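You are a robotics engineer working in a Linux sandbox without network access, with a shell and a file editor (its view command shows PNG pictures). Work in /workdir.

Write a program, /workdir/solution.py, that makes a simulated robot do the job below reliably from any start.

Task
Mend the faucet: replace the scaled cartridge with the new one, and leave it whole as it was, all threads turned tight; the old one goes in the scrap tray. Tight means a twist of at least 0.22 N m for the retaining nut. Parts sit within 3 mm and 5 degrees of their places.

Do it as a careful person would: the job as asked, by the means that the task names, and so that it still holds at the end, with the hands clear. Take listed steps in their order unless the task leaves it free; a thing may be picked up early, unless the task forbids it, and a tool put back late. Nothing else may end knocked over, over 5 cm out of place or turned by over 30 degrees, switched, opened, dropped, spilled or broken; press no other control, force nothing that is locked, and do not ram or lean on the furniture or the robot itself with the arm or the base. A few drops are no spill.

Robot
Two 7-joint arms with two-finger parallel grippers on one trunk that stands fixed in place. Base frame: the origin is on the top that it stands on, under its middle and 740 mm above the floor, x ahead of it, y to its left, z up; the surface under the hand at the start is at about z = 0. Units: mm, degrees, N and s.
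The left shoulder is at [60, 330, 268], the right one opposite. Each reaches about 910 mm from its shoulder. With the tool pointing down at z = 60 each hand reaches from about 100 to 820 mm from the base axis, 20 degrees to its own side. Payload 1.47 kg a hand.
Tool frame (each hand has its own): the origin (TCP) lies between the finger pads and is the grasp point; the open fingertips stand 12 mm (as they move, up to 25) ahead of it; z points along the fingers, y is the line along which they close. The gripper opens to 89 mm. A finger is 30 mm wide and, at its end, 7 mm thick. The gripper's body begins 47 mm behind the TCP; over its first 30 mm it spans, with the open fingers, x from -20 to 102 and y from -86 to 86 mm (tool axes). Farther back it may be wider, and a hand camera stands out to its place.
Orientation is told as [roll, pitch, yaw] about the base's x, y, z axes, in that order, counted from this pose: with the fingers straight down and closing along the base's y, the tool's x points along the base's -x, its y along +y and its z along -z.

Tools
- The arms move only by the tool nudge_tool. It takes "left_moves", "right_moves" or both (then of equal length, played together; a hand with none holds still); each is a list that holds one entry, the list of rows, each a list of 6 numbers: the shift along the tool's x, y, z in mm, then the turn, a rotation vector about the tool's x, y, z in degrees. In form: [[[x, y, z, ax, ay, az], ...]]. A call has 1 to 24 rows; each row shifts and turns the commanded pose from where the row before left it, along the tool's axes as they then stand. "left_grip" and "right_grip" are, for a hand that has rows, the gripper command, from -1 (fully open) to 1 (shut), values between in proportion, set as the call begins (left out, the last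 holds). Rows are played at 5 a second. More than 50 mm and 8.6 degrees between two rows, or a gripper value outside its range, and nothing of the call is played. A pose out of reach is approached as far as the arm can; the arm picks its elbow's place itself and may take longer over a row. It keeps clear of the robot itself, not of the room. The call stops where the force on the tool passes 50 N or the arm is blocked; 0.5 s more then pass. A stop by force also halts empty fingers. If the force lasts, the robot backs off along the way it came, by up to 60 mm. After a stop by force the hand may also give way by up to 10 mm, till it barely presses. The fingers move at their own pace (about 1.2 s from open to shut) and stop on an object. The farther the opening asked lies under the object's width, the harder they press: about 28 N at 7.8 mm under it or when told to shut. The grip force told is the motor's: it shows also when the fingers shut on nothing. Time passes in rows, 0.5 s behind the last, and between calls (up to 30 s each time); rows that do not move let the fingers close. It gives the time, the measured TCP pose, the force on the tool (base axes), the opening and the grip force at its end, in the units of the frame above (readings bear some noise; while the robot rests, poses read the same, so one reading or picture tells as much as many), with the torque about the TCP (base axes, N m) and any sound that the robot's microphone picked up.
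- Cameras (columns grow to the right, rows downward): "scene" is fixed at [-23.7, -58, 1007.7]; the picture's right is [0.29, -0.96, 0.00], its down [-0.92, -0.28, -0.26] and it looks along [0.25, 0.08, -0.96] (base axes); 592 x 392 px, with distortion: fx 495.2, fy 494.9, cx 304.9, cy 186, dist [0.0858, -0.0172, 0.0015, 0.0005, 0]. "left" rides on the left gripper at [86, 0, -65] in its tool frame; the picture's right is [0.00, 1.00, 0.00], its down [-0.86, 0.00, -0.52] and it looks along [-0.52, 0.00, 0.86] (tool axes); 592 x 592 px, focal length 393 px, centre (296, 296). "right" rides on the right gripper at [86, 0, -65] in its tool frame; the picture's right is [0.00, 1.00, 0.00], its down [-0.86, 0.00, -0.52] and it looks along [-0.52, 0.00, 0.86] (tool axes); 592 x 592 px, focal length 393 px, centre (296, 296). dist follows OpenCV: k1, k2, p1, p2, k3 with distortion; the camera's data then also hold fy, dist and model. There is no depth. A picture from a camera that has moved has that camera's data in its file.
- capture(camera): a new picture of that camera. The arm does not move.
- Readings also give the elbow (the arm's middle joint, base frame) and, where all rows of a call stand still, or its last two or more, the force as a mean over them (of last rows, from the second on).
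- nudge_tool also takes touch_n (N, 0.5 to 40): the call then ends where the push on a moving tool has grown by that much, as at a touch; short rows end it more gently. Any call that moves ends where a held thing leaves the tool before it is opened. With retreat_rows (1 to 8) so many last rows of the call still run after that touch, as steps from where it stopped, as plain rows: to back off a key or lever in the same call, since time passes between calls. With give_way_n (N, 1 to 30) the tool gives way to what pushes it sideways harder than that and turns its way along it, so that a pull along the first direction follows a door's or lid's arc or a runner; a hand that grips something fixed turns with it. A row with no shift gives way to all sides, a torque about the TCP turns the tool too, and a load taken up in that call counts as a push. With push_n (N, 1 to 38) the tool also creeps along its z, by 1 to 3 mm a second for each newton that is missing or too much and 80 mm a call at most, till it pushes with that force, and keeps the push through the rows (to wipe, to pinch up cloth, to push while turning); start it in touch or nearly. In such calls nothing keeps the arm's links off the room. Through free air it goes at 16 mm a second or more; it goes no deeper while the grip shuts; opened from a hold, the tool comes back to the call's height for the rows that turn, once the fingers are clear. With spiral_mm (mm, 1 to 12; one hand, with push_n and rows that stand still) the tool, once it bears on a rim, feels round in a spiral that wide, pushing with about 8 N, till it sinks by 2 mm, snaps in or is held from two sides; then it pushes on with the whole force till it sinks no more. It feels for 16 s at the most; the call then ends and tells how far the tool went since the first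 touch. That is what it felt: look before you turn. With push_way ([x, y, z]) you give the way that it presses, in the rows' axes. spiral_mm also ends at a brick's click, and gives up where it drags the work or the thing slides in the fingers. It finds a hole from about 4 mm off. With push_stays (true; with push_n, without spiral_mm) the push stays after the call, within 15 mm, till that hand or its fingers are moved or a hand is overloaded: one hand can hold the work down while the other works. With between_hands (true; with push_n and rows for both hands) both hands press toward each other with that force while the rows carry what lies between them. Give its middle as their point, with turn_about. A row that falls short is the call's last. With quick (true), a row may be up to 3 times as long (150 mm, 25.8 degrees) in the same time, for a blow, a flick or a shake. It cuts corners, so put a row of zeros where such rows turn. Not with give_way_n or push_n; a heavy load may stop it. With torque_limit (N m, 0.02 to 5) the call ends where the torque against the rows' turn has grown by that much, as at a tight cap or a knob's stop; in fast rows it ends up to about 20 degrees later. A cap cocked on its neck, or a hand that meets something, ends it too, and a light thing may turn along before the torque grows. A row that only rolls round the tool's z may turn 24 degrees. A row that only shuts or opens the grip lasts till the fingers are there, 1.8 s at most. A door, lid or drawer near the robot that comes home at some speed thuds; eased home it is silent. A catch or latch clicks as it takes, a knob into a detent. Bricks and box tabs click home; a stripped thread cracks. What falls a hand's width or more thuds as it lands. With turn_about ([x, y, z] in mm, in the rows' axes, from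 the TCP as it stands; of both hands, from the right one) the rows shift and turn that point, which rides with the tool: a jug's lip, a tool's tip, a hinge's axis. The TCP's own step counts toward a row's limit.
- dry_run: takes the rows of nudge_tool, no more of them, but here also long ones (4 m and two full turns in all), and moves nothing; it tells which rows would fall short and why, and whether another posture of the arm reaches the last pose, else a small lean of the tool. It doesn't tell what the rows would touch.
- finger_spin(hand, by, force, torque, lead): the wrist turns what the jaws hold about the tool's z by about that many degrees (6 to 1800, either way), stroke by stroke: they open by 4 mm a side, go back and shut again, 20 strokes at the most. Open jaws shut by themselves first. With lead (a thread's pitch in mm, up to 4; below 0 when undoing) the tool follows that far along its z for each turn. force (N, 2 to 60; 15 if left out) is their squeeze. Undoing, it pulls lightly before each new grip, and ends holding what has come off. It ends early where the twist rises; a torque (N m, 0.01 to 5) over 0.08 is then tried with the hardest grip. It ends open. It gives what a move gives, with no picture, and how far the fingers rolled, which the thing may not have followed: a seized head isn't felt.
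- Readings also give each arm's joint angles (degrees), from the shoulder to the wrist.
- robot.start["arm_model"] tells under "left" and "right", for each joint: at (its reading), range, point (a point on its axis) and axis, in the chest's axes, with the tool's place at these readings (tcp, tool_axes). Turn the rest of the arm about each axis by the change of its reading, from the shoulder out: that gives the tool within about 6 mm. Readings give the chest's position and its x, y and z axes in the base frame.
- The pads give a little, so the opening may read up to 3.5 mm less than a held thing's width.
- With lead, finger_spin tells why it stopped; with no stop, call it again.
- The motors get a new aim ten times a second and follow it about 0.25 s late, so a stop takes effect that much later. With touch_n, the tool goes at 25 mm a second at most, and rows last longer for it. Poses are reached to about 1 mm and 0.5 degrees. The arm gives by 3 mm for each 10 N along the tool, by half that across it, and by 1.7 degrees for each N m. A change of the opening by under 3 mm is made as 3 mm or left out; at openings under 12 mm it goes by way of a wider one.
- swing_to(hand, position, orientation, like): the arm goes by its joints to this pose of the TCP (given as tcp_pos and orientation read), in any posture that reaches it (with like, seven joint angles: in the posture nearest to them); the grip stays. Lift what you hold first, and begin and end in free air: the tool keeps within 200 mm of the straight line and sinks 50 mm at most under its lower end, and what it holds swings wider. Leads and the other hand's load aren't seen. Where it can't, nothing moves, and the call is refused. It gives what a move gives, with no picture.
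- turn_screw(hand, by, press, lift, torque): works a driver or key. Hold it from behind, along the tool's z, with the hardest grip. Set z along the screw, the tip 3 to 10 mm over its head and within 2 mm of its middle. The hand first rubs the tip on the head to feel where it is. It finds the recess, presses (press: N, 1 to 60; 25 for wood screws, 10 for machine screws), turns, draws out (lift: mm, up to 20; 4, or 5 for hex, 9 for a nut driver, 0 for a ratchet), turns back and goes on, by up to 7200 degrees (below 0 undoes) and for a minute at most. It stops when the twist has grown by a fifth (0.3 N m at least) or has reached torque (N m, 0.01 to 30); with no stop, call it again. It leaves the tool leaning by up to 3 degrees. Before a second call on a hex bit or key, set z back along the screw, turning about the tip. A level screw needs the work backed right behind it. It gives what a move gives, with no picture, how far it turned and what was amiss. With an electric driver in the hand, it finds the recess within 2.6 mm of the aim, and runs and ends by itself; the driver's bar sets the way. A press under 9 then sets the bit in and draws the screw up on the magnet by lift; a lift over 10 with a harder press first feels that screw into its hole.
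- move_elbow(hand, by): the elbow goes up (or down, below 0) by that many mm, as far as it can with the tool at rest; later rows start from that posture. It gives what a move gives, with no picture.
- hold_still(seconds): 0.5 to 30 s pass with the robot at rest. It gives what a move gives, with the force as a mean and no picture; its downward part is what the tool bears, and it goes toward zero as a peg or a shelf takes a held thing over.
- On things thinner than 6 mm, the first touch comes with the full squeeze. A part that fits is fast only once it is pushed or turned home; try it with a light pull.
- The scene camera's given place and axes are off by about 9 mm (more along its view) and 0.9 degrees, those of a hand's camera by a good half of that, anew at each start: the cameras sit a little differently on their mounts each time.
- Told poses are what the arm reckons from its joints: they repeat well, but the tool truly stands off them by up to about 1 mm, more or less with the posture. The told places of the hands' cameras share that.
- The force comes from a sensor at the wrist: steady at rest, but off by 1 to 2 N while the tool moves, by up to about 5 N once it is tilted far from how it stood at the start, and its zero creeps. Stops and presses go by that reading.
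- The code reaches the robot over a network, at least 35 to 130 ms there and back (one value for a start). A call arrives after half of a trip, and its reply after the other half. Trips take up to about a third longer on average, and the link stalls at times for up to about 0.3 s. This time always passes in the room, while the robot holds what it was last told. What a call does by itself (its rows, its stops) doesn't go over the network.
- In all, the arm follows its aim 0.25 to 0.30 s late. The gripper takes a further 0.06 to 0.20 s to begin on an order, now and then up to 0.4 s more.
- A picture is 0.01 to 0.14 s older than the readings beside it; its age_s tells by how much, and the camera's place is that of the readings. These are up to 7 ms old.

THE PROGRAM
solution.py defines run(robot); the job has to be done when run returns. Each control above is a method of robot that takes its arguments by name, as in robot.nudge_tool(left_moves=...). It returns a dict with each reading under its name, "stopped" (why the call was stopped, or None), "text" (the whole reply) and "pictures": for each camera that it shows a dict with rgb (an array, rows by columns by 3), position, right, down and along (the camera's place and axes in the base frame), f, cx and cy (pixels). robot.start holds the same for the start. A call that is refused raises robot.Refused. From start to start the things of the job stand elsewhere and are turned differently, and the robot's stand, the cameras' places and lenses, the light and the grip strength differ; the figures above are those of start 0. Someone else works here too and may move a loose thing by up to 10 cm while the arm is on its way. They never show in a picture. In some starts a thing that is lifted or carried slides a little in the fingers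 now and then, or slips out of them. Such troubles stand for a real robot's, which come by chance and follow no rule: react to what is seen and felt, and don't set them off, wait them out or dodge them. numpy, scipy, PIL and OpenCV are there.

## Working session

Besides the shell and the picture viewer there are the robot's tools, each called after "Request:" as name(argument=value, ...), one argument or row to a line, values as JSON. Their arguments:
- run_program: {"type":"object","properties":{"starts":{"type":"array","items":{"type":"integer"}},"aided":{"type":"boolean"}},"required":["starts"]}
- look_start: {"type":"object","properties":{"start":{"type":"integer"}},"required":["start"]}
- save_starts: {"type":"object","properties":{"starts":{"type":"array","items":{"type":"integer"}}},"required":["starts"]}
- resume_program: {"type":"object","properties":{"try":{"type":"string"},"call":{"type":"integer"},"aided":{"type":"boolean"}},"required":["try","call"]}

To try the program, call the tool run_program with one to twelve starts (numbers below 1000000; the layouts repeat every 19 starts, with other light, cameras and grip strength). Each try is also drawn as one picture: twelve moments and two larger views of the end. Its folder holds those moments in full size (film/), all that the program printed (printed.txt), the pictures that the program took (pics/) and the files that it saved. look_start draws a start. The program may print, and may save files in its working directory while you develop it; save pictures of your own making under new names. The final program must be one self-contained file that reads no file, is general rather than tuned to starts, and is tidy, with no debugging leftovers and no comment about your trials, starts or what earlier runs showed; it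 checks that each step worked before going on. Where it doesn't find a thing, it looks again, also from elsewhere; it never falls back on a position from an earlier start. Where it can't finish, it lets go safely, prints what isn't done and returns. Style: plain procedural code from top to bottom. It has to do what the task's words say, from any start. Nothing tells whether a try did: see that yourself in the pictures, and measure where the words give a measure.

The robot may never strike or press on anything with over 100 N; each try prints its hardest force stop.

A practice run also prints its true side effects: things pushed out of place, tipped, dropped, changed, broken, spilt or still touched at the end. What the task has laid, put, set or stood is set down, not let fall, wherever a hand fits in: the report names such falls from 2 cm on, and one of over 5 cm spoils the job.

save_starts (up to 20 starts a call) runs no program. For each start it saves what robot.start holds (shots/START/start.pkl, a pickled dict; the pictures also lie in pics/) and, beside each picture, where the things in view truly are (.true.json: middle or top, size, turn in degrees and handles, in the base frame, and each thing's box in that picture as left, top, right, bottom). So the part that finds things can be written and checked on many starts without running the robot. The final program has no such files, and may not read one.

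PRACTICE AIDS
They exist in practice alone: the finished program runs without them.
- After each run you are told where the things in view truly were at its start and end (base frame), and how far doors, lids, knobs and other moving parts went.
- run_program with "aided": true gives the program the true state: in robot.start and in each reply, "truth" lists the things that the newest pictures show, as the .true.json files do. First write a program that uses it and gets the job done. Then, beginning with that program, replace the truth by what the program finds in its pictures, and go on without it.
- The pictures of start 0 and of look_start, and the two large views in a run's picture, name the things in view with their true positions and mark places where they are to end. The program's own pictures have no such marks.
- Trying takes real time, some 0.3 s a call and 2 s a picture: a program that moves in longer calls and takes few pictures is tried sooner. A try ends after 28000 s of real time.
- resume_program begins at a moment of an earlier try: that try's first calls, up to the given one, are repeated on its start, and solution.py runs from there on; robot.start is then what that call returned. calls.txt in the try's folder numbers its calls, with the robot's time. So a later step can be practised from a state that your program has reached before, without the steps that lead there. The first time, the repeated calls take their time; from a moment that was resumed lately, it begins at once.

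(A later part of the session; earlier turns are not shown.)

```bash
cd /workdir; cat src/e_job.py
```

```text
# ---------------------------------------------------------------- taking and setting down

def grips_of(form, tilts):
    return [dict(turn=turn, tilt=tilt, hold=form['hold'] + 0.15 * abs(tilt), offset=form['offset'], width=form['width'],
                 opening=form['width'] + 21, fits=False) for turn in range(0, 360, form['period']) for tilt in tilts]


def fitting_grips(worker, part):
    """The grips with which the worker can put the part into the faucet, or pass it over where it is tipped."""
    return [dict(grip, fits=True) for grip in grips_of(lie_of(part), [0]) if part['tip'] or part['kind'] == 'nut'
            or abs(wrist_roll(worker, room['faucet'][0], seated_yaw(part['kind']) + grip['turn'])) < 130]


def shifting_grips(part, tilts):
    """The grips that serve only to move the part to a better place."""
    grips = grips_of(NECK if part['kind'] == 'cartridge' and not part['tip'] else lie_of(part), tilts)
    if part['kind'] == 'lever' and part['tip']:
        grips += grips_of(HUB[part['tip'] > 1], tilts)
    return grips


def dragging_grips(part):
    """No true grips: the lowest edge of the shut fingers rests on the middle of the part's top."""
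    low, high = lie_of(part)['bounds'][0]
    grips = grips_of(dict(hold=high[2] + 37, offset=(low + high)[:2] / 2, width=0, period=30), (0, -20, 20))
    return [dict(grip, offset=grip['offset'] + grip['tilt'] / 2 * unit(grip['turn']), opening=2) for grip in grips]


def way_out(stop):
    """The stops by which a gripped part leaves the table; a leaning hand first draws it out sideways."""
    place, heading, tilt = stop
    aside = np.r_[-45 * np.sign(tilt) * unit(heading), 0]
    return [(place + shift, heading, tilt) for shift in (5 * UP, 5 * UP + aside, 20 * UP + aside)]


def best_grip(hand, part, grips, least_gap):
    """The roomiest of the grips that the arm reaches, or None."""
    blocks = obstacles(without=['faucet' if part['fitted'] else part['name']])
    choices = []
    for grip in grips:
        stop = pick_stop(grip, part)
        way = [backed_off(stop, by)[0] for by in (0, 25, LOOK_FROM)]
        gap = clearance(hand_balls(grip['opening']), way, tool_axes(*stop[1:]), blocks).min()
        if grip['tilt'] and grip['width'] and clearance(load_balls(dict(part, fallen=False), grip),
                                                        *pose_of(way_out(stop)[1]), blocks) < 0:
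            continue
        roll = abs(wrist_roll(hand, stop[0], stop[1]))
        swing = abs(wrap(stop[1] - stop_of(aim[hand])[1]))
        folded = max(0, 220 - elbow_room(hand, way_out(stop)[-1]))
        misses = sum(abs(wrap(stop[1] - heading, 180)) < 25 for _, heading in part['missed'])
        if gap > least_gap and roll < 130:
            merit = min(gap, 20) - 0.04 * roll - 0.03 * swing - 0.1 * abs(grip['tilt']) - 0.3 * folded - 15 * misses
            choices.append((merit, grip, stop))
    for _, grip, stop in sorted(choices, key=lambda choice: -choice[0])[:25]:
        if in_reach(hand, [backed_off(stop, 130), stop] + way_out(stop)):
            return grip
    return None


def choose_grip(worker, part):
    """The hand that takes the part, and its grip."""
    options = [(worker, fitting_grips(worker, part), 7)]
    if not part['fitted']:
        shifting = shifting_grips(part, (0, -20, 20, -35, 35))
        options += [(hand, grips, least_gap) for grips, least_gap in ((shifting, 7), (shifting, 0), (dragging_grips(part), 0))
                    for hand in (worker, other(worker))]
    for hand, grips, least_gap in options:
        retire(other(hand))
        grip = best_grip(hand, part, grips, least_gap)
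        if grip:
            return hand, grip
    raise Trouble(f'no hand can get at the {part["name"]}')


def hover_over(worker, part):
    """Brings a hand before the part and sees it from there; gives that hand and its grip."""
    for attempt in range(8):
        known = part['place']
        if part['lost'] and not search(worker, part):
            continue
        seen_twice = attempt > 0 and distance(known, part['place']) < 5
        hand, grip = choose_grip(worker, part)
        expected = pick_stop(grip, part)
        travel(hand, backed_off(expected, LOOK_FROM), grip['opening'])
        part['lost'] = not sight(hand, part) and not seen_twice
        found = pick_stop(grip, part)
        if not part['lost'] and np.linalg.norm(found[0] - expected[0]) < 8 and abs(wrap(found[1] - expected[1])) < 12:
            return hand, grip
    raise Trouble(f'the {part["name"]} can not be pinned down')


def grasp(hand, part, grip):
    """Shuts the fingers on the part below them. False, with the hand back up, where that fails.

    A fallen part may lean on an edge, so the fingers go down beside it as far as they can."""
    stop = pick_stop(grip, part)
    feel = part['fallen'] and not part['fitted'] and grip['hold'] < 50
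    settle(hand, backed_off(stop, LOOK_FROM - 12))
    arrived = ease_to(hand, pose_of(pick_stop(grip, dict(part, foot=0)) if feel else stop))
    if feel and not arrived:
        go(hand, [shifted(hand, (1.5 + fingertips(grip['width']) - fingertips(grip['opening'])) * UP)])
    if arrived or feel:
        squeeze(hand, grip)
        if holds(hand, grip):
            held[hand] = part, grip
            part['missed'] = []
            return True
        set_jaws(hand, grip['opening'])
    go(hand, [backed_off(stop, LOOK_FROM)])
    part['missed'].append((part['place'], stop[1]))
    part['lost'] = not part['fitted'] or len(part['missed']) > 1
    return False


def drag(hand, part, grip):
    """Draws a part that the fingers can't get round into the open, with a light push on its top."""
    stop = pick_stop(grip, part)
    blocks, axes = obstacles(without=[part['name']]), pose_of(stop)[1]
    balls = np.r_[hand_balls(grip['opening']), load_balls(dict(part, fallen=False), grip)]
    shifts = np.arange(0, 200, 10)[:, None, None] * np.c_[unit(np.arange(0, 360, 10)), np.zeros(36)]
    gaps = clearance(balls, stop[0] + shifts, axes, blocks)
    scrape = np.maximum(np.minimum(gaps[0], 5) - np.minimum.accumulate(gaps), 0)
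    open_air = room_at(stop[0] + shifts, 70, blocks)
    goals = part['place'] + shifts[..., :2]
    merits = (np.minimum(open_air, 85) + np.minimum(gaps, 20) + np.minimum(bare(goals), 40)
              + np.minimum(goals[..., 0], TRUNK_FRONT) - 6 * scrape - 0.15 * np.linalg.norm(shifts, axis=-1))
    go(hand, [stop], step=15)
    for shift in shifts[2:].reshape(-1, 3)[np.argsort(-merits[2:], axis=None)][:120:3]:
        if can_follow(hand, [shifted(hand, shift - 12 * UP)]):
            bear_down(hand, 4)
            play(hand, path(hand, [shifted(hand, shift)], step=6), push_n=4, push_way=(axes.T @ -UP).round(4).tolist())
            aim[hand] = measured(hand)
            break
    part.update(place=part['place'] + (aim[hand][0] - stop[0])[:2], lost=True)
    go(hand, [backed_off(stop_of(aim[hand]), LOOK_FROM)], step=20)


def lift(hand):
    part, grip = held[hand]
    if part['fitted']:
        if part['kind'] == 'nut':
            unscrew(hand)
        under = [each['foot'] + PARTS[each['kind']]['height'] for each in parts.values()
                 if each['fitted'] and each is not part]
        rise = max(under + [BODY_TOP]) + 16 - part['foot']
        go(hand, [shifted(hand, 8 * UP)], step=3)
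        go(hand, [shifted(hand, (rise - 8) * UP)], step=10)
        part['fitted'] = False
    else:
        place, heading, _ = stop_of(aim[hand])
        go(hand, way_out((place, heading, grip['tilt'])), step=10)


def release(hand):
    _, grip = held.pop(hand)
    set_jaws(hand, grip['opening'])
    go(hand, [backed_off(stop_of(aim[hand]), LOOK_FROM)], step=20)


def stand(hand, place, yaw, foot):
    """Lowers the held part till the table or the tray bears it. False, with it back up, where it meets something else."""
    part, grip = held[hand]
    stop = grip_stop(grip, place, yaw, foot)
    slack = ASKEW * part['fallen']
    travel(hand, (stop[0] + (22 + slack) * UP, *stop[1:]))
    if bear_down(hand, 4) > stop[0][2] + 16 + slack:
        go(hand, [shifted(hand, 25 * UP)], step=10)
        return False
    part.update(place=place, yaw=yaw, foot=foot, lost=part['lost'] or part['fallen'], fallen=False)
    release(hand)
    return True


def set_aside(hand, worker):
    part, _ = held[hand]
    for _ in range(3):
        place, yaw = free_spot(hand, worker)
        if stand(hand, place, yaw, 0):
            return True
        cv2.circle(room['bare'], np.rint((place - MAP_CORNER) / MAP_CELL).astype(int), int(70 / MAP_CELL), 0, -1)
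    raise Trouble(f'the {part["name"]} can not be set down')


def into_tray(hand, worker):
    part, grip = held[hand]
    for _ in range(4):
        middle, yaw = room['tray']
        blocks = obstacles()
        choices = []
        for offset in [ORIGIN] if part['tip'] else grid(ORIGIN, 1, 1) * (32, 16):
            place = middle + turned(offset, yaw)
            for heading in range(0, 360, 20):
                stop = grip_stop(grip, place, heading - grip['turn'], TRAY_FLOOR)
                gap = clearance(hand_balls(grip['opening']), stop[0], tool_axes(*stop[1:]), blocks)
                merit = (min(gap, 25) + 0.5 * min(elbow_room(hand, stop), 230) - 0.1 * np.linalg.norm(offset)
                         - 0.04 * abs(wrist_roll(hand, place, heading)))
                choices.append((merit, place, stop))
        place, stop = next(((place, stop) for _, place, stop in sorted(choices, key=lambda choice: -choice[0])[:60:2]
                            if in_reach(hand, [backed_off(stop, 80), stop])), (None, None))
        if stop is None:
            raise Trouble('the tray is out of reach')
        travel(hand, backed_off(stop, 70))
        if not find_tray([look(hand)]) and not find_tray(views_round(hand, middle)):
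            raise Trouble('the tray is not to be found')
        place = room['tray'][0] + turned(place - middle, wrap(room['tray'][1] - yaw, 180))
        if distance(room['tray'][0], middle) < 15 and stand(hand, place, stop[1] - grip['turn'], TRAY_FLOOR):
            return True
    raise Trouble('the old cartridge can not be set into the tray')


# ---------------------------------------------------------------- righting a tipped part

def plan_passing(giver):
    """The other hand's grip on the part's top end, its pose in the giver's tool axes, and the joint angles of both."""
    part, grip = held[giver]
    lie = lie_of(part)
    place, axes = pose_of(grip_stop(grip, ORIGIN, 0, 0))
    choices = []
    for taking in shifting_grips(dict(part, tip=0), [0]):
        upright = pose_of(grip_stop(taking, ORIGIN, 0, 0))
        shift, turn = (lie['origin'] + lie['axes'] @ upright[0] - place) @ axes, axes.T @ lie['axes'] @ upright[1]
        gaps = []
        for width in ('width', 'opening'):
            mine, theirs = hand_balls(grip[width]), hand_balls(taking[width])
            between = distance_matrix(mine[:, :3], shift + theirs[:, :3] @ turn.T) - mine[:, 3:] - theirs[:, 3]
            gaps.append(between.min())
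        choices.append((min(gaps), taking, shift, turn))

    def strain(joints, shift, turn):
        (points, axes), (others, other_axes) = arm_at(giver, joints[:7]), arm_at(other(giver), joints[7:])
        return np.r_[5 * (points[-1] + axes @ (shift - WAIT_AT * turn[:, 2]) - others[-1]),
                     500 * (axes @ turn - other_axes).ravel(),
                     0.2 * (points[-1] - MEETING), FIRMNESS.ravel() * (joints - FACING.ravel())]

    bounds = np.tile(np.transpose(arms[giver]['range']), 2) + [[15], [-15]]
    plans = []
    for gap, taking, shift, turn in sorted(choices, key=lambda choice: choice[0])[-2:]:
        for rolls in itertools.product((-90, 90), repeat=2):
            start = np.c_[FACING[:, :6], rolls].ravel()
            result = least_squares(strain, start, bounds=bounds, ftol=1e-3, args=(shift, turn))
            postures = {giver: result.x[:7], other(giver): result.x[7:]}
            plans.append((result.cost - 30 * gap, taking, (shift, turn), postures))
    return min(plans, key=lambda plan: plan[0])[1:]


def pass_over(giver):
    """The other hand takes the tipped part by its top end, in the air. Gives the hand that then holds it."""
    taker = other(giver)
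    part, grip = held[giver]
    taking, (shift, turn), postures = plan_passing(giver)
    for hand in HANDS:
        retire(hand)
    set_jaws(taker, taking['opening'])
    rests = {}
    try:
        for hand in sorted(HANDS, key=lambda each: SIDE[each] * rest_side[each]):
            rests[hand] = joints_of(hand)
            swing(hand, postures[hand])
        place, axes = measured(giver)
        target = place + axes @ shift, axes @ turn
        glide(taker, drawn_back(target, 40))
        note_drift(taker)
        ease_to(taker, target)
        if np.linalg.norm(measured(taker)[0] - target[0]) < 4:
            squeeze(taker, taking)
            if holds(taker, taking):
                held[taker] = held.pop(giver)[0], taking
                part.update(tip=0, lost=True)
        empty, opening = (giver, grip['opening']) if taker in held else (taker, taking['opening'])
        set_jaws(empty, opening)
        glide(empty, drawn_back(aim[empty], WAIT_AT), step=12)
        return other(empty)
    finally:
        for hand in reversed(rests):
            try:
                swing(hand, rests[hand])
            except Dropped:
                swing(hand, rests[hand])


# ---------------------------------------------------------------- work at the faucet

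def roll_by(hand, angle, rate, rise=0.0, **options):
    """Turns the hand about the faucet's axis, counter-clockwise for angles above 0."""
    place, heading, _ = stop_of(aim[hand])
    shares = np.linspace(0, 1, int(np.ceil(abs(angle) / rate)) + 1)[1:]
    return play(hand, [(place + share * rise * UP, tool_axes(heading + share * angle, 0)) for share in shares], **options)


def regrip_nut(hand, toward, height):
    """Lets the nut go, winds the wrist by whole flats up to that roll and grips again."""
    part, grip = held.pop(hand)
    place, heading, _ = stop_of(aim[hand])
    angle = 60 * np.trunc((toward - wrist_roll(hand, place, heading)) / 60)
    set_jaws(hand, 46)
    roll_by(hand, angle, 20)
    settle(hand, (np.r_[room['faucet'][0], height], heading + angle, 0))
    squeeze(hand, grip)
    held[hand] = part, grip


def is_fast(hand):
    """Whether the held part resists a light pull."""
    stop = stop_of(aim[hand])
    play(hand, path(hand, [(stop[0] + 4 * UP, *stop[1:])], step=2))
    fast = upward_force(hand) < -2.8
    play(hand, path(hand, [stop]))
    return fast


def unscrew(hand):
    """Turns the nut up by half turns, under a light pull, till it comes away."""
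    height = aim[hand][0][2]
    for stroke in range(12):
        regrip_nut(hand, -110, height + min(stroke / 2, THREAD_TURNS) * THREAD_PITCH)
        go(hand, [shifted(hand, 1.5 * UP)])
        roll_by(hand, 180, 15, THREAD_PITCH / 2)
        if not is_fast(hand):
            return
    raise Trouble('the retaining nut does not come off')


def twist(hand, samples):
    """The mean torque against tightening."""
    torques = []
    for _ in range(samples):
        reading.update(robot.hold_still(seconds=0.5))
        torques.append(reading[hand + '_ft_torque'][2])
    return float(np.mean(torques))


def tighten(hand, zero):
    """Turns the seated nut in small steps until the measured twist is enough."""
    for _ in range(16):
        roll_by(hand, -2, 2)
        torque = twist(hand, 3) - zero
        if torque > NUT_TWIST - 0.05:
            torque = twist(hand, 12) - zero
        slipping = reading[hand + '_grip_width'] > PARTS['nut']['width'] + 1
        if torque > NUT_TWIST or slipping and torque > 0.27:
            print(f'The nut is turned with {torque:.2f} N m.')
            roll_by(hand, 2, 2)
            return True
        if slipping:
            break
    return False


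def screw_on(hand, zero):
    """Turns the nut down its thread and tight. False where it does not take the thread."""
    lowest = PARTS['nut']['seat'] + PARTS['nut']['hold']
    turns = 0.0
    for _ in range(30):
        roll = wrist_roll(hand, *stop_of(aim[hand])[:2])
        if roll < -65:
            if turns > 3.4 and not is_fast(hand):
                break
            regrip_nut(hand, 110, lowest + max(0, THREAD_TURNS - turns) * THREAD_PITCH)
            continue
        stroke = min(roll + 100, 180)
        free = roll_by(hand, -stroke, 12, -2 * THREAD_PITCH * stroke / 360, torque_limit=0.14)
        turns += (roll - wrist_roll(hand, *stop_of(aim[hand])[:2])) / 360
        if not free and (twist(hand, 3) - zero > 0.04 or turns > 2.7) and tighten(hand, zero):
            return True
    return False


def press_top(hand, part, force):
    """Pushes the part home with the fingertips. False where its top then stands too high."""
    form = PARTS[part['kind']]
    opening = 23
    level = form['seat'] + form['height'] + fingertips(opening)
    heading = stop_of(aim[hand])[1]
    set_jaws(hand, opening)
    settle(hand, (np.r_[room['faucet'][0], level + 10], heading, 0))
    bear_down(hand, 5)
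    high = bear_down(hand, force) - level
    go(hand, [(np.r_[room['faucet'][0], level + 30], heading, 0)], step=15)
    return high < 2.0


def is_home(hand, part):
    """Presses the part that was just let go, and tells whether it sits as it should."""
    if part['kind'] == 'cartridge':
        return True
    if part['kind'] == 'nut':
        return press_top(hand, part, 5)
    if not any(press_top(hand, part, force) and 'snap' in heard for force in (30, 36)):
        return False
    if part['kind'] == 'dome':
        return True
    set_jaws(hand, FULLY_OPEN)
    error = lever_error(hand)
    part['yaw'] = seated_yaw('lever') + error
    return abs(error) < 3.2


def into_faucet(hand, worker):
    """Fits the held part. False where it is not home; it then lies on the table or loosely on the faucet."""
    part, grip = held[hand]
    form = PARTS[part['kind']]
    place, yaw = room['faucet'][0], seated_yaw(part['kind'])
    if part['kind'] == 'nut':
        yaw = outward(hand, place) + 90 - grip['turn']
    seat = grip_stop(grip, place, yaw, form['seat'])
    top = max([each['foot'] + PARTS[each['kind']]['height'] for each in parts.values() if each['fitted']] + [BODY_TOP])
    above = backed_off(seat, top + 16 - form['seat'])
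    travel(hand, above)
    settle(hand, above)
    heard.clear()
    zero = twist(hand, 3) if part['kind'] == 'nut' else 0
    limit = seat[0][2] + (13 if part['kind'] == 'nut' else 9)
    height = bear_down(hand, 6)
    if height > limit:
        height = bear_down(hand, 9, spiral_mm=4)
    if height > limit or part['kind'] == 'nut' and not screw_on(hand, zero):
        go(hand, [shifted(hand, (above[0][2] - aim[hand][0][2]) * UP)], step=10)
        set_aside(hand, worker)
        return False
    part.update(place=place, yaw=stop_of(aim[hand])[1] - grip['turn'], foot=form['seat'], fitted=True)
    release(hand)
    part['fallen'] = not is_home(hand, part)
    return not part['fallen']


def take(worker, part):
    """The hand that has lifted the part, or None."""
    hand, grip = hover_over(worker, part)
    if not grip['width']:
        drag(hand, part, grip)
    elif grasp(hand, part, grip):
        lift(hand)
        return hand
    return None


def shift_part(worker, name, deliver):
    """Takes the part and delivers it. One that is badly held or tipped goes by way of the table."""
    part = parts[name]
    for _ in range(16):
        try:
            hand = next(iter(held), None) or take(worker, part)
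            if hand is None:
                continue
            fits = held[hand][1]['fits']
            if deliver is set_aside or fits and (deliver is into_tray or not part['fallen'] and not part['tip']):
                if deliver(hand, worker):
                    return
                continue
            if fits and part['tip'] and not part['fallen']:
                hand = pass_over(hand)
            if hand in held:
                set_aside(hand, worker)
        except (Dropped, Stuck) as mishap:
            print(f'Beginning anew: {mishap}.')
            for hand in HANDS:
                if hand in held and part['fitted']:
                    release(hand)
                if isinstance(mishap, Stuck):
                    with suppress(Dropped):
                        retire(hand)
                elif aim[hand][0][2] < 250:
                    go(hand, [shifted(hand, 60 * UP)], opening=45)
    raise Trouble(f'the {name} does not get to its place')


def let_go_safely(hand):
    """Sets down what the hand holds, on a free spot or else on whatever is beneath, and lifts the hand away."""
    with suppress(Trouble, robot.Refused):
        if hand in held and not held[hand][0]['fitted']:
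            set_aside(hand, hand)
    with suppress(Trouble, robot.Refused):
        if hand in held:
            place, heading, _ = stop_of(aim[hand])
            ease_to(hand, pose_of((np.r_[place[:2], 20], heading, 0)))
            release(hand)
    try:
        retire(hand)
    except (Trouble, robot.Refused):
        print(f'The {hand} hand could not be lifted away.')


STEPS = [('take the lever off', 'lever', set_aside),
         ('take the dome cover off', 'dome', set_aside),
         ('unscrew the retaining nut', 'nut', set_aside),
         ('put the old cartridge into the tray', 'old cartridge', into_tray),
         ('put the new cartridge in', 'new cartridge', into_faucet),
         ('screw the retaining nut tight', 'nut', into_faucet),
         ('put the dome cover on', 'dome', into_faucet),
         ('put the lever on', 'lever', into_faucet)]


def run(the_robot):
    global robot
    robot = the_robot
    reading.update(robot.start)
    room['wall'] = np.array([1500.0, 0.0]), 0.0
    for hand in HANDS:
        aim[hand] = measured(hand)
        arms[hand] = robot.start['arm_model'][hand]
        shoulder[hand] = np.array(arms[hand]['point'][0][:2])
        rest_side[hand] = outward(hand, aim[hand][0])
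        mounting[hand] = np.zeros(6)
    steps = list(STEPS)
    try:
        views = survey()
        worker = 'left' if room['faucet'][0][1] > -25 else 'right'
        centre_on_faucet(worker, views)
        while steps:
            shift_part(worker, *steps[0][1:])
            steps.pop(0)
        print('The faucet is mended.')
    except (Trouble, robot.Refused) as trouble:
        print(f'Giving up: {trouble}. Not done: ' + '; '.join(step[0] for step in steps))
    for hand in HANDS:
        let_go_safely(hand)
```

```bash
cd /workdir; cat src/d_room.py src/c_match.py src/c_shapes.py
```

```text
# ---------------------------------------------------------------- keeping clear of things
# A block is an upright prism: (middle, yaw, half length, half width, rounding, bottom, top).

def blocks_of(part):
    blocks = []
    for low, high in lie_of(part)['bounds']:
        half = (high - low)[:2] / 2
        rounding = 0.8 * min(half)
        blocks.append((part['place'] + turned(low[:2] + half, part['yaw']), part['yaw'], *(half - rounding), rounding,
                       part['foot'] + low[2], part['foot'] + high[2]))
    return blocks


def obstacles(without=()):
    blocks = [(ORIGIN, 0, 0, 0, 52, 0, 62), (ORIGIN, 0, 0, 0, 30, 0, 700),
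              (np.array([-14.0, 0.0]), 0, 88, 19, 8, 88, 106)]
    for hand in HANDS:
        blocks += [(shoulder[hand], 0, 0, 0, 65, 0, 30), (shoulder[hand], 0, 0, 0, 55, 0, 330)]
    if not parts:
        return blocks
    place, back = room['wall']
    blocks.append((place + 100 * unit(back), back, 100, 2000, 0, 0, 2000))
    place, yaw = room['faucet']
    if 'faucet' not in without:
        blocks += [(place, yaw - 20, 88, 58, 0, 0, PLATE_TOP), (place, 0, 0, 0, 25, 0, BODY_TOP)]
        blocks += [(place + out * unit(yaw), yaw, 14, 0, 11, 40 + 0.23 * out, 72 + 0.23 * out) for out in (35, 60, 85, 112)]
    place, yaw = room['tray']
    for side in (-1, 1):
        blocks += [(place + turned((63.5 * side, 0), yaw), yaw, 1.5, 50, 0, 0, TRAY_RIM),
                   (place + turned((0, 48.5 * side), yaw), yaw, 65, 1.5, 0, 0, TRAY_RIM)]
    place, back = room['leaflet']
    for share in np.arange(8) / 8:
        front = 145 * share
        blocks.append((place + (front + 195) / 2 * unit(back), back, (195 - front) / 2, 212, 0, 0,
                       265 * share + 33))
    in_hand = [part['name'] for part, _ in held.values()]
    for name, part in parts.items():
        if name not in in_hand and name not in without and not (part['fitted'] and 'faucet' in without):
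            blocks += blocks_of(part)
    return blocks


def fingertips(opening):
    """How far the fingertips stand ahead of the TCP."""
    return np.sqrt(55 ** 2 - (opening / 2 - 8.9) ** 2) - 30


def hand_balls(opening):
    """The hand as balls (x, y, z, radius) in tool axes."""
    tip, half = fingertips(opening), opening / 2
    balls = [(88, 0, -72, 28), (50, 0, -85, 25), (0, 0, -120, 48), (0, 0, -180, 55), (0, 0, -240, 60)]
    for side in (-1, 1):
        balls += [(x, side * (half + 4), tip - 5, 5) for x in (-10, 0, 10)]
        balls += [(x, side * (half + 6), tip - back, 7) for x in (-8, 8) for back in (17, 30)]
        balls += [(0, side * (half + 12), tip - 45, 17), (0, side * (half + 22), tip - 64, 22),
                  (0, side * 25, -78, 31)]
    return np.array(balls, float)


def grip_stop(grip, place, yaw, foot):
    """The hand's stop at which it has that grip on a part that stands there."""
    heading = yaw + grip['turn']
    along = tool_axes(heading, grip['tilt'])[:, 2]
    return np.r_[place + turned(grip['offset'], yaw), foot + grip['hold'] - 16] - 16 * along, heading, grip['tilt']


def pick_stop(grip, part):
    return grip_stop(grip, part['place'], part['yaw'], part['foot'])


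def backed_off(stop, by):
    place, heading, tilt = stop
    return place - by * tool_axes(heading, tilt)[:, 2], heading, tilt


def load_balls(part, grip):
    """A gripped part's hull as small balls in tool axes."""
    points = lie_of(part)['shape']['points'][::7]
    if part['fallen'] and not part['fitted']:
        points = np.r_[points, points - ASKEW * UP]
    place, axes = pose_of(grip_stop(grip, ORIGIN, 0, 0))
    return np.c_[(points - place) @ axes, np.full(len(points), 2.0)]


def clearance(balls, places, axes, blocks):
    """The least gap between the balls and the blocks, for each place of the TCP."""
    points = np.asarray(places)[..., None, :] + balls[:, :3] @ axes.T
    least = np.full(points.shape[:-1], np.inf)
    for middle, yaw, half_length, half_width, rounding, bottom, top in blocks:
        out = np.abs(turned(points[..., :2] - middle, -yaw)) - (half_length, half_width)
        flat = np.linalg.norm(np.maximum(out, 0), axis=-1) + np.minimum(out.max(-1), 0) - rounding
        tall = np.maximum(bottom - points[..., 2], points[..., 2] - top)
        gap = np.hypot(np.maximum(flat, 0), np.maximum(tall, 0)) + np.minimum(np.maximum(flat, tall), 0)
        least = np.minimum(least, gap)
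    return (least - balls[:, 3]).min(-1)


def room_at(places, height, blocks):
    """The least gap between the blocks and a point at that height over each of the places."""
    return clearance(np.array([[0.0, 0.0, height, 0.0]]), places[..., :2] @ np.eye(2, 3), np.eye(3), blocks)


def routes(hand, stop):
    """Ways to the stop: straight on, or with the hand's turn made on the way, first, last or high up."""
    start = stop_of(aim[hand])
    middle = np.r_[lookout(hand)[:2], max(start[0][2], stop[0][2])]
    return [[stop]] + [[(via, outward(hand, via) + wrist_roll(hand, *end[:2]), end[2]) for end in (start, stop)] + [stop]
                       for via in (middle, start[0], stop[0], lookout(hand))]


def in_reach(hand, stops):
    return any(can_follow(hand, route + stops[1:]) for route in routes(hand, stops[0])[::4])


def raised(hand, route, balls, step):
    """The route lifted over the things on the way, and by how much it is tighter than at its ends."""
    blocks = obstacles()
    line = [aim[hand]] + path(hand, route, step=step - 5, turn=7.5)
    lifts = np.arange(0, 320, 8.0)
    need, widest = [], []
    for place, axes in line:
        gaps = clearance(balls, place + lifts[:, None] * UP, axes, blocks)
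        tight = np.flatnonzero(gaps < min(14, gaps[-1] - 1))
        need.append(place[2] + lifts[tight[-1] + 1] if len(tight) else 0)
        widest.append(gaps[-1])
    need = np.max([need, need[1:] + [0], [0] + need[:-1]], axis=0)
    heights = np.minimum(np.maximum.accumulate(need), np.maximum.accumulate(need[::-1])[::-1])
    stops = [stop_of((np.r_[place[:2], max(place[2], height)], axes)) for (place, axes), height in zip(line, heights)]
    return stops + route[-1:], min(14, widest[0], widest[-1]) - min(widest)


def travel(hand, stop, opening=None):
    """Goes to the stop, as low as the things on the way allow."""
    balls = hand_balls(max(reading[hand + '_grip_width'], opening or 0))
    step = 45.0
    if hand in held:
        balls, step = np.r_[balls, load_balls(*held[hand])], 25.0
    ways = []
    for route in routes(hand, stop):
        stops, lack = raised(hand, route, balls, step)
        ways.append((max(lack, 3) + 10 * (not can_follow(hand, stops)), stops))
        if ways[-1][0] == 3:
            break
    go(hand, min(ways, key=lambda way: way[0])[1], step, opening=opening)


def lookout(hand):
    return np.array([260.0, 110.0 * SIDE[hand], 450.0])


def back_out(hand):
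    """Frees an arm that is held up, by the roomiest short move that it can make."""
    blocks, balls = obstacles(), hand_balls(reading[hand + '_grip_width'])
    stops = [shifted(hand, np.r_[40 * unit(way), rise]) for way in range(0, 360, 30) for rise in (10, 40)]
    stops.sort(key=lambda stop: -min(clearance(balls, *pose_of(stop), blocks), 30) - 0.3 * elbow_room(hand, stop))
    stop = next((stop for stop in stops if can_follow(hand, [stop])), None)
    if stop:
        ease_to(hand, pose_of(stop))


def retire(hand):
    """Lifts the hand out of the other one's way, with the elbow upright."""
    place, heading, _ = stop_of(aim[hand])
    rest = np.r_[shoulder[hand] + 260 * unit(rest_side[hand]), 600]
    if np.linalg.norm(place - rest) < 10:
        return
    roll = np.clip(wrist_roll(hand, place, heading), -60, 60)
    for _ in range(4):
        try:
            if aim[hand][0][2] < 399 and parts:
                travel(hand, (lookout(hand), outward(hand, lookout(hand)) + roll, 0))
            go(hand, [shifted(hand, max(0, 400 - aim[hand][0][2]) * UP)])
            break
        except Stuck:
            back_out(hand)
    if aim[hand][0][2] < 300:
        raise Stuck(f'the {hand} arm does not come free')
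    with suppress(Stuck):
        go(hand, [(rest, rest_side[hand] + roll, 0)])
    posture = [-SIDE[hand] * rest_side[hand], -15, 0, 65, 0, 130, SIDE[hand] * roll]
    with suppress(robot.Refused):
        reading.update(robot.swing_to(hand=hand, position=rest.tolist(), like=[float(angle) for angle in posture],
                                      orientation=[0, 0, float(wrap(rest_side[hand] + roll + 180))]))
        aim[hand] = measured(hand)


def other(hand):
    return HANDS[1 - HANDS.index(hand)]


def bare(places):
    """How far the bare table reaches round each place."""
    cells = np.rint((np.asarray(places) - MAP_CORNER) / MAP_CELL).astype(int)
    cells = np.clip(cells, 0, np.array(room['bare'].shape[::-1]) - 1)
    return room['bare'][cells[..., 1], cells[..., 0]]


def free_spot(hand, worker):
    """A place and yaw on the table where this hand can stand its part and the worker can take it again."""
    part, grip = held[hand]
    faucet = room['faucet'][0]
    places = grid(faucet, 375, 15)
    usable = (bare(places) > 40) & (places[:, 0] > TRUNK_FRONT)
    for each in (hand, worker):
        usable &= (distance(places, shoulder[each]) > 260) & (distance(places, shoulder[each]) < 620)
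    places = places[usable]
    blocks = obstacles(without=[part['name']])
    balls = np.r_[hand_balls(grip['opening']), load_balls(part, grip)]
    leeway = room_at(places, 46, blocks) - (60 if part['tip'] or not grip['fits'] else 0)
    site = (0.1 * np.minimum(bare(places), 110) + 0.08 * np.minimum(wall_gap(places), wall_gap(faucet) + 80)
            - 0.06 * distance(places, faucet) - 0.04 * distance(places, aim[hand][0])
            + 0.05 * np.minimum(distance(places, shoulder[other(worker)]), 330))
    choices = []
    for heading in range(0, 360, 20):
        offset, _, tilt = grip_stop(grip, ORIGIN, heading - grip['turn'], 0)
        tcps = np.c_[places, np.zeros(len(places))] + offset
        gaps = np.min([clearance(balls, tcps + lift * UP, tool_axes(heading, tilt), blocks) for lift in (0, 50)], 0)
        rolls = np.abs([wrist_roll(worker, places, heading - grip['turn'] + each['turn'])
                        for each in fitting_grips(worker, part)]).min(0)
        rolls = np.maximum(rolls, np.abs(wrist_roll(hand, places, heading)))
        cramped = np.maximum(250 - elbow_room(hand, (tcps, heading, tilt)), 0)
        merit = (site + np.minimum(np.minimum(gaps, leeway), 35) - 0.5 * cramped - 0.04 * rolls - 30 * (rolls > 105)
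                 - 0.03 * abs(wrap(heading - stop_of(aim[hand])[1])))
        choices += [(merit[i], places[i], heading) for i in np.flatnonzero((gaps > 10) & (rolls < 125))]
    choices.sort(key=lambda choice: -choice[0])
    while choices:
        _, place, heading = choices[0]
        stop = grip_stop(grip, place, heading - grip['turn'], 0)
        if in_reach(hand, [backed_off(stop, 110), stop]):
            return place, heading - grip['turn']
        choices = [each for each in choices if distance(each[1], place) > 40 or abs(wrap(each[2] - heading)) > 45]
    raise Stuck(f'there is no free spot for the {part["name"]}')


# ---------------------------------------------------------------- matching shapes to pictures
# A shape is a list of convex solids, each given as (corners, colour). It is matched by the
# direction of its visible edges and by the colour within its solids.

EDGE_BINS = 12
MAP_SCALE = 120
COLOURS = ['red', 'blue', 'brass', 'dark', 'grey', 'wood']


def disc(radius, *heights, corners=24):
    return np.array([(*(radius * unit(360 * k / corners)), z) for k in range(corners) for z in heights])


def box(xs, ys, zs):
    return np.array([(x, y, z) for x in xs for y in ys for z in zs], float)


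def sculpt(solids, spacing):
    """Samples the edges and the insides of the solids."""
    samples, hulls = [], []
    for index, (corners, colour) in enumerate(solids):
        hull = ConvexHull(corners)
        hulls.append(np.unique(hull.equations.round(5), axis=0))
        normals, size = hull.equations[:, :3], np.median(np.ptp(corners, axis=0))
        for facet, neighbours in enumerate(hull.neighbors):
            for opposite, neighbour in enumerate(neighbours):
                if neighbour > facet and normals[facet] @ normals[neighbour] < 0.999:
                    a, b = corners[np.delete(hull.simplices[facet], opposite)]
                    count = max(1, round(np.linalg.norm(b - a) / spacing))
                    samples += [(a + (k + 0.5) / count * (b - a), (b - a) / count, normals[facet], normals[neighbour],
                                 -1, -1, size) for k in range(count)]
        if colour:
            shares = np.random.default_rng(0).dirichlet(np.full(len(corners), 2 / len(corners)), 24)
            samples += [(point, UP, UP, -UP, COLOURS.index(colour), index, size) for point in shares @ corners]
    names = ('points', 'steps', 'face', 'other face', 'colour', 'solid', 'size')
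    return dict(zip(names, map(np.array, zip(*samples))), hulls=hulls)


def in_sight(shape, eye):
    """Which samples show from the eye, given in the shape's own frame."""
    rays = eye - shape['points']
    rays /= np.linalg.norm(rays, axis=1)[:, None]
    crease = (shape['face'] * shape['other face']).sum(1) < 0.7
    shows = crease | ((shape['face'] * rays).sum(1) * (shape['other face'] * rays).sum(1) < 0)
    for index, planes in enumerate(shape['hulls']):
        rates = rays @ planes[:, :3].T + 1e-9
        spans = -(shape['points'] @ planes[:, :3].T + planes[:, 3]) / rates
        chord = np.where(rates > 0, spans, np.inf).min(1) - np.where(rates < 0, spans, 0).max(1).clip(0)
        shows &= (chord < 0.05) | (shape['solid'] == index)
    return shows


def camera_of(picture, error):
    """The camera's place and its projection matrix, with its mounting error (shift, turn) taken in."""
    axes = np.array([picture['right'], picture['down'], picture['along']])
    eye = picture['position'] + error[:3] @ axes
    lens = np.array([[picture['f'], 0, picture['cx'] - 0.5], [0, picture['f'], picture['cy'] - 0.5], [0, 0, 1]])
    return eye, lens @ Rotation.from_rotvec(error[3:], degrees=True).as_matrix() @ axes


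def camera_in(view):
    return camera_of(view['picture'], mounting[view['hand']])


def project(camera, points):
    eye, matrix = camera
    rays = (points - eye) @ matrix.T
    return rays[..., :2] / np.maximum(rays[..., 2:], 1)


def feature_maps(rgb):
    """For each edge direction and each colour, a map from -1 (against) to 1 (for)."""
    image = np.log(cv2.GaussianBlur(rgb.astype(np.float32), (0, 0), 0.7) + 15)
    dx, dy = (cv2.Sobel(image, -1, *order, scale=0.125) for order in ((1, 0), (0, 1)))
    energy = (dx ** 2 + dy ** 2).sum(2)
    weight = 1 / (np.sqrt(energy) + 0.08) / (np.sqrt(energy) + 0.02)
    even, odd = (dy ** 2 - dx ** 2).sum(2) * weight, -2 * (dx * dy).sum(2) * weight
    for cos, sin in unit(np.arange(EDGE_BINS) * 360 / EDGE_BINS).astype(np.float32):
        yield even * cos + odd * sin
    red, green, blue = cv2.split(image)
    rosy, yellow = red - green, green - blue
    woody = (yellow > 0.12) & (yellow < 0.6) & (np.abs(rosy - 0.4 * yellow) < 0.15)
    usual_yellow, usual_light = (np.median(each[woody]) if woody.any() else 0 for each in (yellow, green))
    warmth = (rosy + yellow) / max(1.5 * usual_yellow, 0.3)
    tints = [(rosy - 0.7 * yellow - 0.2) / 0.15, (-0.25 - rosy - yellow) / 0.15, (yellow - usual_yellow - 0.2) / 0.12,
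             (usual_light - green - 0.6) / 0.3, (0.55 - np.abs(warmth)) / 0.15,
             np.minimum((warmth - 0.55) / 0.15, (0.2 - np.abs(rosy - 0.4 * yellow)) / 0.05)]
    for tint in tints:
        yield np.clip(tint, -1, 1).astype(np.float32)


def view_of(hand, picture):
    """The picture's feature maps from fine to coarse, blank where the fingers or their load hide the room."""
    camera = camera_of(picture, mounting[hand])
    place, axes = measured(hand)
    free = np.zeros(picture['rgb'].shape[:2], np.uint8)
    free[2:-2, 2:-2] = 1
    opening = reading[hand + '_grip_width']
    hulls = [load_balls(*held[hand])[:, :3]] if hand in held else []
    for side in (-1, 1):
        finger = box((-18, 18), side * (opening / 2 + np.array([-3, 14])), fingertips(opening) + np.array([3, -50]))
        hulls.append(np.r_[finger, [(0, side * (opening / 2 + 45), -45)]])
    for hull in hulls:
        cv2.fillConvexPoly(free, cv2.convexHull(project(camera, place + hull @ axes.T).astype(np.int32)), 0)
    levels = [[] for _ in range(5)]
    for feature in feature_maps(picture['rgb']):
        feature = MAP_SCALE * feature * free
        for level in levels:
            level.append(np.pad(np.rint(feature[1:-1, 1:-1]).astype(np.int8), 1))
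            feature = cv2.pyrDown(feature)
    return dict(hand=hand, picture=picture, levels=[np.array(level) for level in levels])


def rate(view, shape, places, yaw, foot, coarseness):
    """How well the shape matches the view at each of the places, which lie close together."""
    eye, matrix = camera = camera_in(view)
    origin = np.r_[places.mean(0), foot]
    turn = Rotation.from_euler('z', yaw, degrees=True).as_matrix()
    shows = in_sight(shape, (eye - origin) @ turn) & (shape['size'] > coarseness)
    points, colours = origin + shape['points'][shows] @ turn.T, shape['colour'][shows]
    steps = project(camera, points + shape['steps'][shows] @ turn.T) - project(camera, points)
    channels = np.where(colours < 0, np.rint(bearing(steps) * EDGE_BINS / 180).astype(int) % EDGE_BINS,
                        EDGE_BINS + colours)
    lengths = np.linalg.norm(steps, axis=1) * (colours < 0)
    counts = np.bincount(colours + 1)[colours + 1]
    weights = lengths / max(lengths.sum(), 1e-9) + (colours >= 0) * 0.2 / np.maximum(counts, 10)
    rays = (points - eye) @ matrix.T
    level = int(np.clip(np.log2(coarseness * view['picture']['f'] / max(rays[:, 2].mean(), 1)), 0, 4))
    maps = view['levels'][level]
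    rays = rays.T.astype(np.float32)[:, None] + (matrix[:, :2] @ (places - origin[:2]).T).astype(np.float32)[..., None]
    scale = 1 / 2 ** level / np.maximum(rays[2], 1)
    columns = np.clip(rays[0] * scale + 0.5, 0, maps.shape[2] - 1).astype(np.int32)
    rows = np.clip(rays[1] * scale + 0.5, 0, maps.shape[1] - 1).astype(np.int32)
    values = maps.take((channels * maps.shape[1] + rows) * maps.shape[2] + columns)
    return values @ weights / max(weights.sum(), 1) / MAP_SCALE


def grid(middle, reach, step):
    offsets = step * np.arange(-(reach // step), reach // step + 1)
    return middle + np.stack(np.meshgrid(offsets, offsets), -1).reshape(-1, 2)


def scan(views, shape, places, yaws, foot, step):
    """The best score at each place and the yaw that gives it."""
    scores = np.zeros((len(yaws), len(places)))
    _, tiles = np.unique((places - places.min(0)) // max(90, 12 * step), axis=0, return_inverse=True)
    for tile in range(tiles.max() + 1):
        inside = tiles.ravel() == tile
        for row, yaw in zip(scores, yaws):
            row[inside] = np.mean([rate(view, shape, places[inside], yaw, foot, step) for view in views], 0)
    return scores.max(0), np.asarray(yaws, float)[scores.argmax(0)]


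def fits(views, shape, foot, places, yaws, step, finest=0.2, tries=3):
    """The few best (score, place, yaw) of the shape, from a scan over the places, refined step by step."""
    scores, best_yaws = scan(views, shape, places, yaws, foot, step)
    results = []
    for _ in range(tries):
        best = scores.argmax()
        place, yaw = places[best], best_yaws[best]
        scores[distance(places, place) < 4 * step] = -9
        size, swing = step, yaws[1] - yaws[0] if len(yaws) > 1 else 0
        while size > finest:
            size, swing = size / 2, swing / 2
            near = grid(place, 3 * size, size)
            near_scores, near_yaws = scan(views, shape, near, np.unique(yaw + swing * np.arange(-2, 3)), foot, size)
            score, place, yaw = (each[near_scores.argmax()] for each in (near_scores, near, near_yaws))
        results.append((score, place, yaw))
    return sorted(results, key=lambda result: -result[0])


def fit(*arguments, **options):
    return fits(*arguments, **options)[0]


# ---------------------------------------------------------------- what the things look like

MARKS = [(box((-1.6, 1.6), (-3.6, -0.4), (24, 24.2)), 'red'), (box((-1.6, 1.6), (0.4, 3.6), (24, 24.2)), 'blue')]
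KEY = [(box((17.4, 20.5), (-2, 2), (0, 34)), 'red')]
STEM = [(box((-4.5, 4.5), (-4.5, 4.5), (56, 74)), None)]
SOLIDS = {
    'lever': [(disc(20.8, 0, 21), None), (np.r_[disc(20.8, 21), disc(19.3, 24)], 'grey'),
              (box((20, 88), (-7, 7), (13, 22)), None), (disc(6.3, -0.2, 0), 'dark')] + MARKS,
    'dome': [(np.r_[disc(22.5, 0, 9), disc(20.5, 14.5), disc(16, 17.8)], 'grey'),
             (disc(12.3, 17.8, 18), 'dark'), (disc(19, -0.2, 0), None)],
    'nut': [(disc(18.5, 10, 21.8, corners=6), 'brass'), (disc(17, 0.2, 10), 'brass'),
            (disc(11.8, 21.8, 22), 'dark'), (disc(11.5, 0, 0.2), 'dark')],
    'new cartridge': [(disc(17.5, 0, 34), 'blue'), (disc(11, 34, 56), 'grey')] + STEM,
    'old cartridge': [(disc(17.5, 0, 34), None), (disc(11, 34, 56), None)] + STEM,
    'marks': MARKS,
    'key': KEY,
    'screw': [(disc(3.7, 0, 1, corners=12), 'grey')],
    'faucet': [(disc(20, 107, 131, corners=12), 'grey'), (box((20, 88), (-7, 7), (120, 129)), 'grey'),
               (disc(23.5, 19, 106, corners=12), None),
               (np.r_[box([23], (-8, 8), (55, 65)), box([130], (-8, 8), (80, 90))], None),
               (box((-87, 87), (-57, 57), (0, 19)) @ Rotation.from_euler('z', 20, degrees=True).as_matrix(), None)],
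    'tray': [(box((-62.5, 62.5), (-47.5, 47.5), (0, 24)), 'red')],
    'leaflet': [(np.r_[box((0, 193), (-210, 210), [0]), box([153], (-210, 210), [265])], 'grey')],
}
SHAPES = {name: sculpt(solids, {'faucet': 16, 'tray': 10, 'leaflet': 16}.get(name, 3)) for name, solids in SOLIDS.items()}


def lies(name):
    """The ways in which the part rests on a table with its middle over the origin; the first is upright."""
    kind = name.split()[-1]
    middle = PARTS[kind]['height'] / 2 * UP
    results = []
    for form in [dict(PARTS[kind], angles=(0, 0, 0), pinch=(0, 0, 0))] + TIPPED[kind]:
        turn = Rotation.from_euler('xyz', form['angles'], degrees=True)
        lowest = min(turn.apply(corners)[:, 2].min() for corners, _ in SOLIDS[name])
        origin = np.r_[-turn.apply(middle)[:2], -lowest]
        solids = [(origin + turn.apply(corners), colour) for corners, colour in SOLIDS[name]]
        lopsided = kind == 'lever' or abs(turn.apply(UP)[2]) < 0.5
        results.append(dict(form, origin=origin, axes=turn.as_matrix(), offset=(origin + turn.apply(form['pinch']))[:2],
                            shape=sculpt(solids, 3), bounds=[(corners.min(0), corners.max(0)) for corners, _ in solids],
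                            yaws=range(0, 360, 12) if lopsided else range(0, 60, 15) if kind == 'nut' else [0]))
    return results


LIES = {name: lies(name) for name in ('lever', 'dome', 'nut', 'new cartridge', 'old cartridge')}


def lie_of(part):
    return LIES[part['name']][part['tip']]
```

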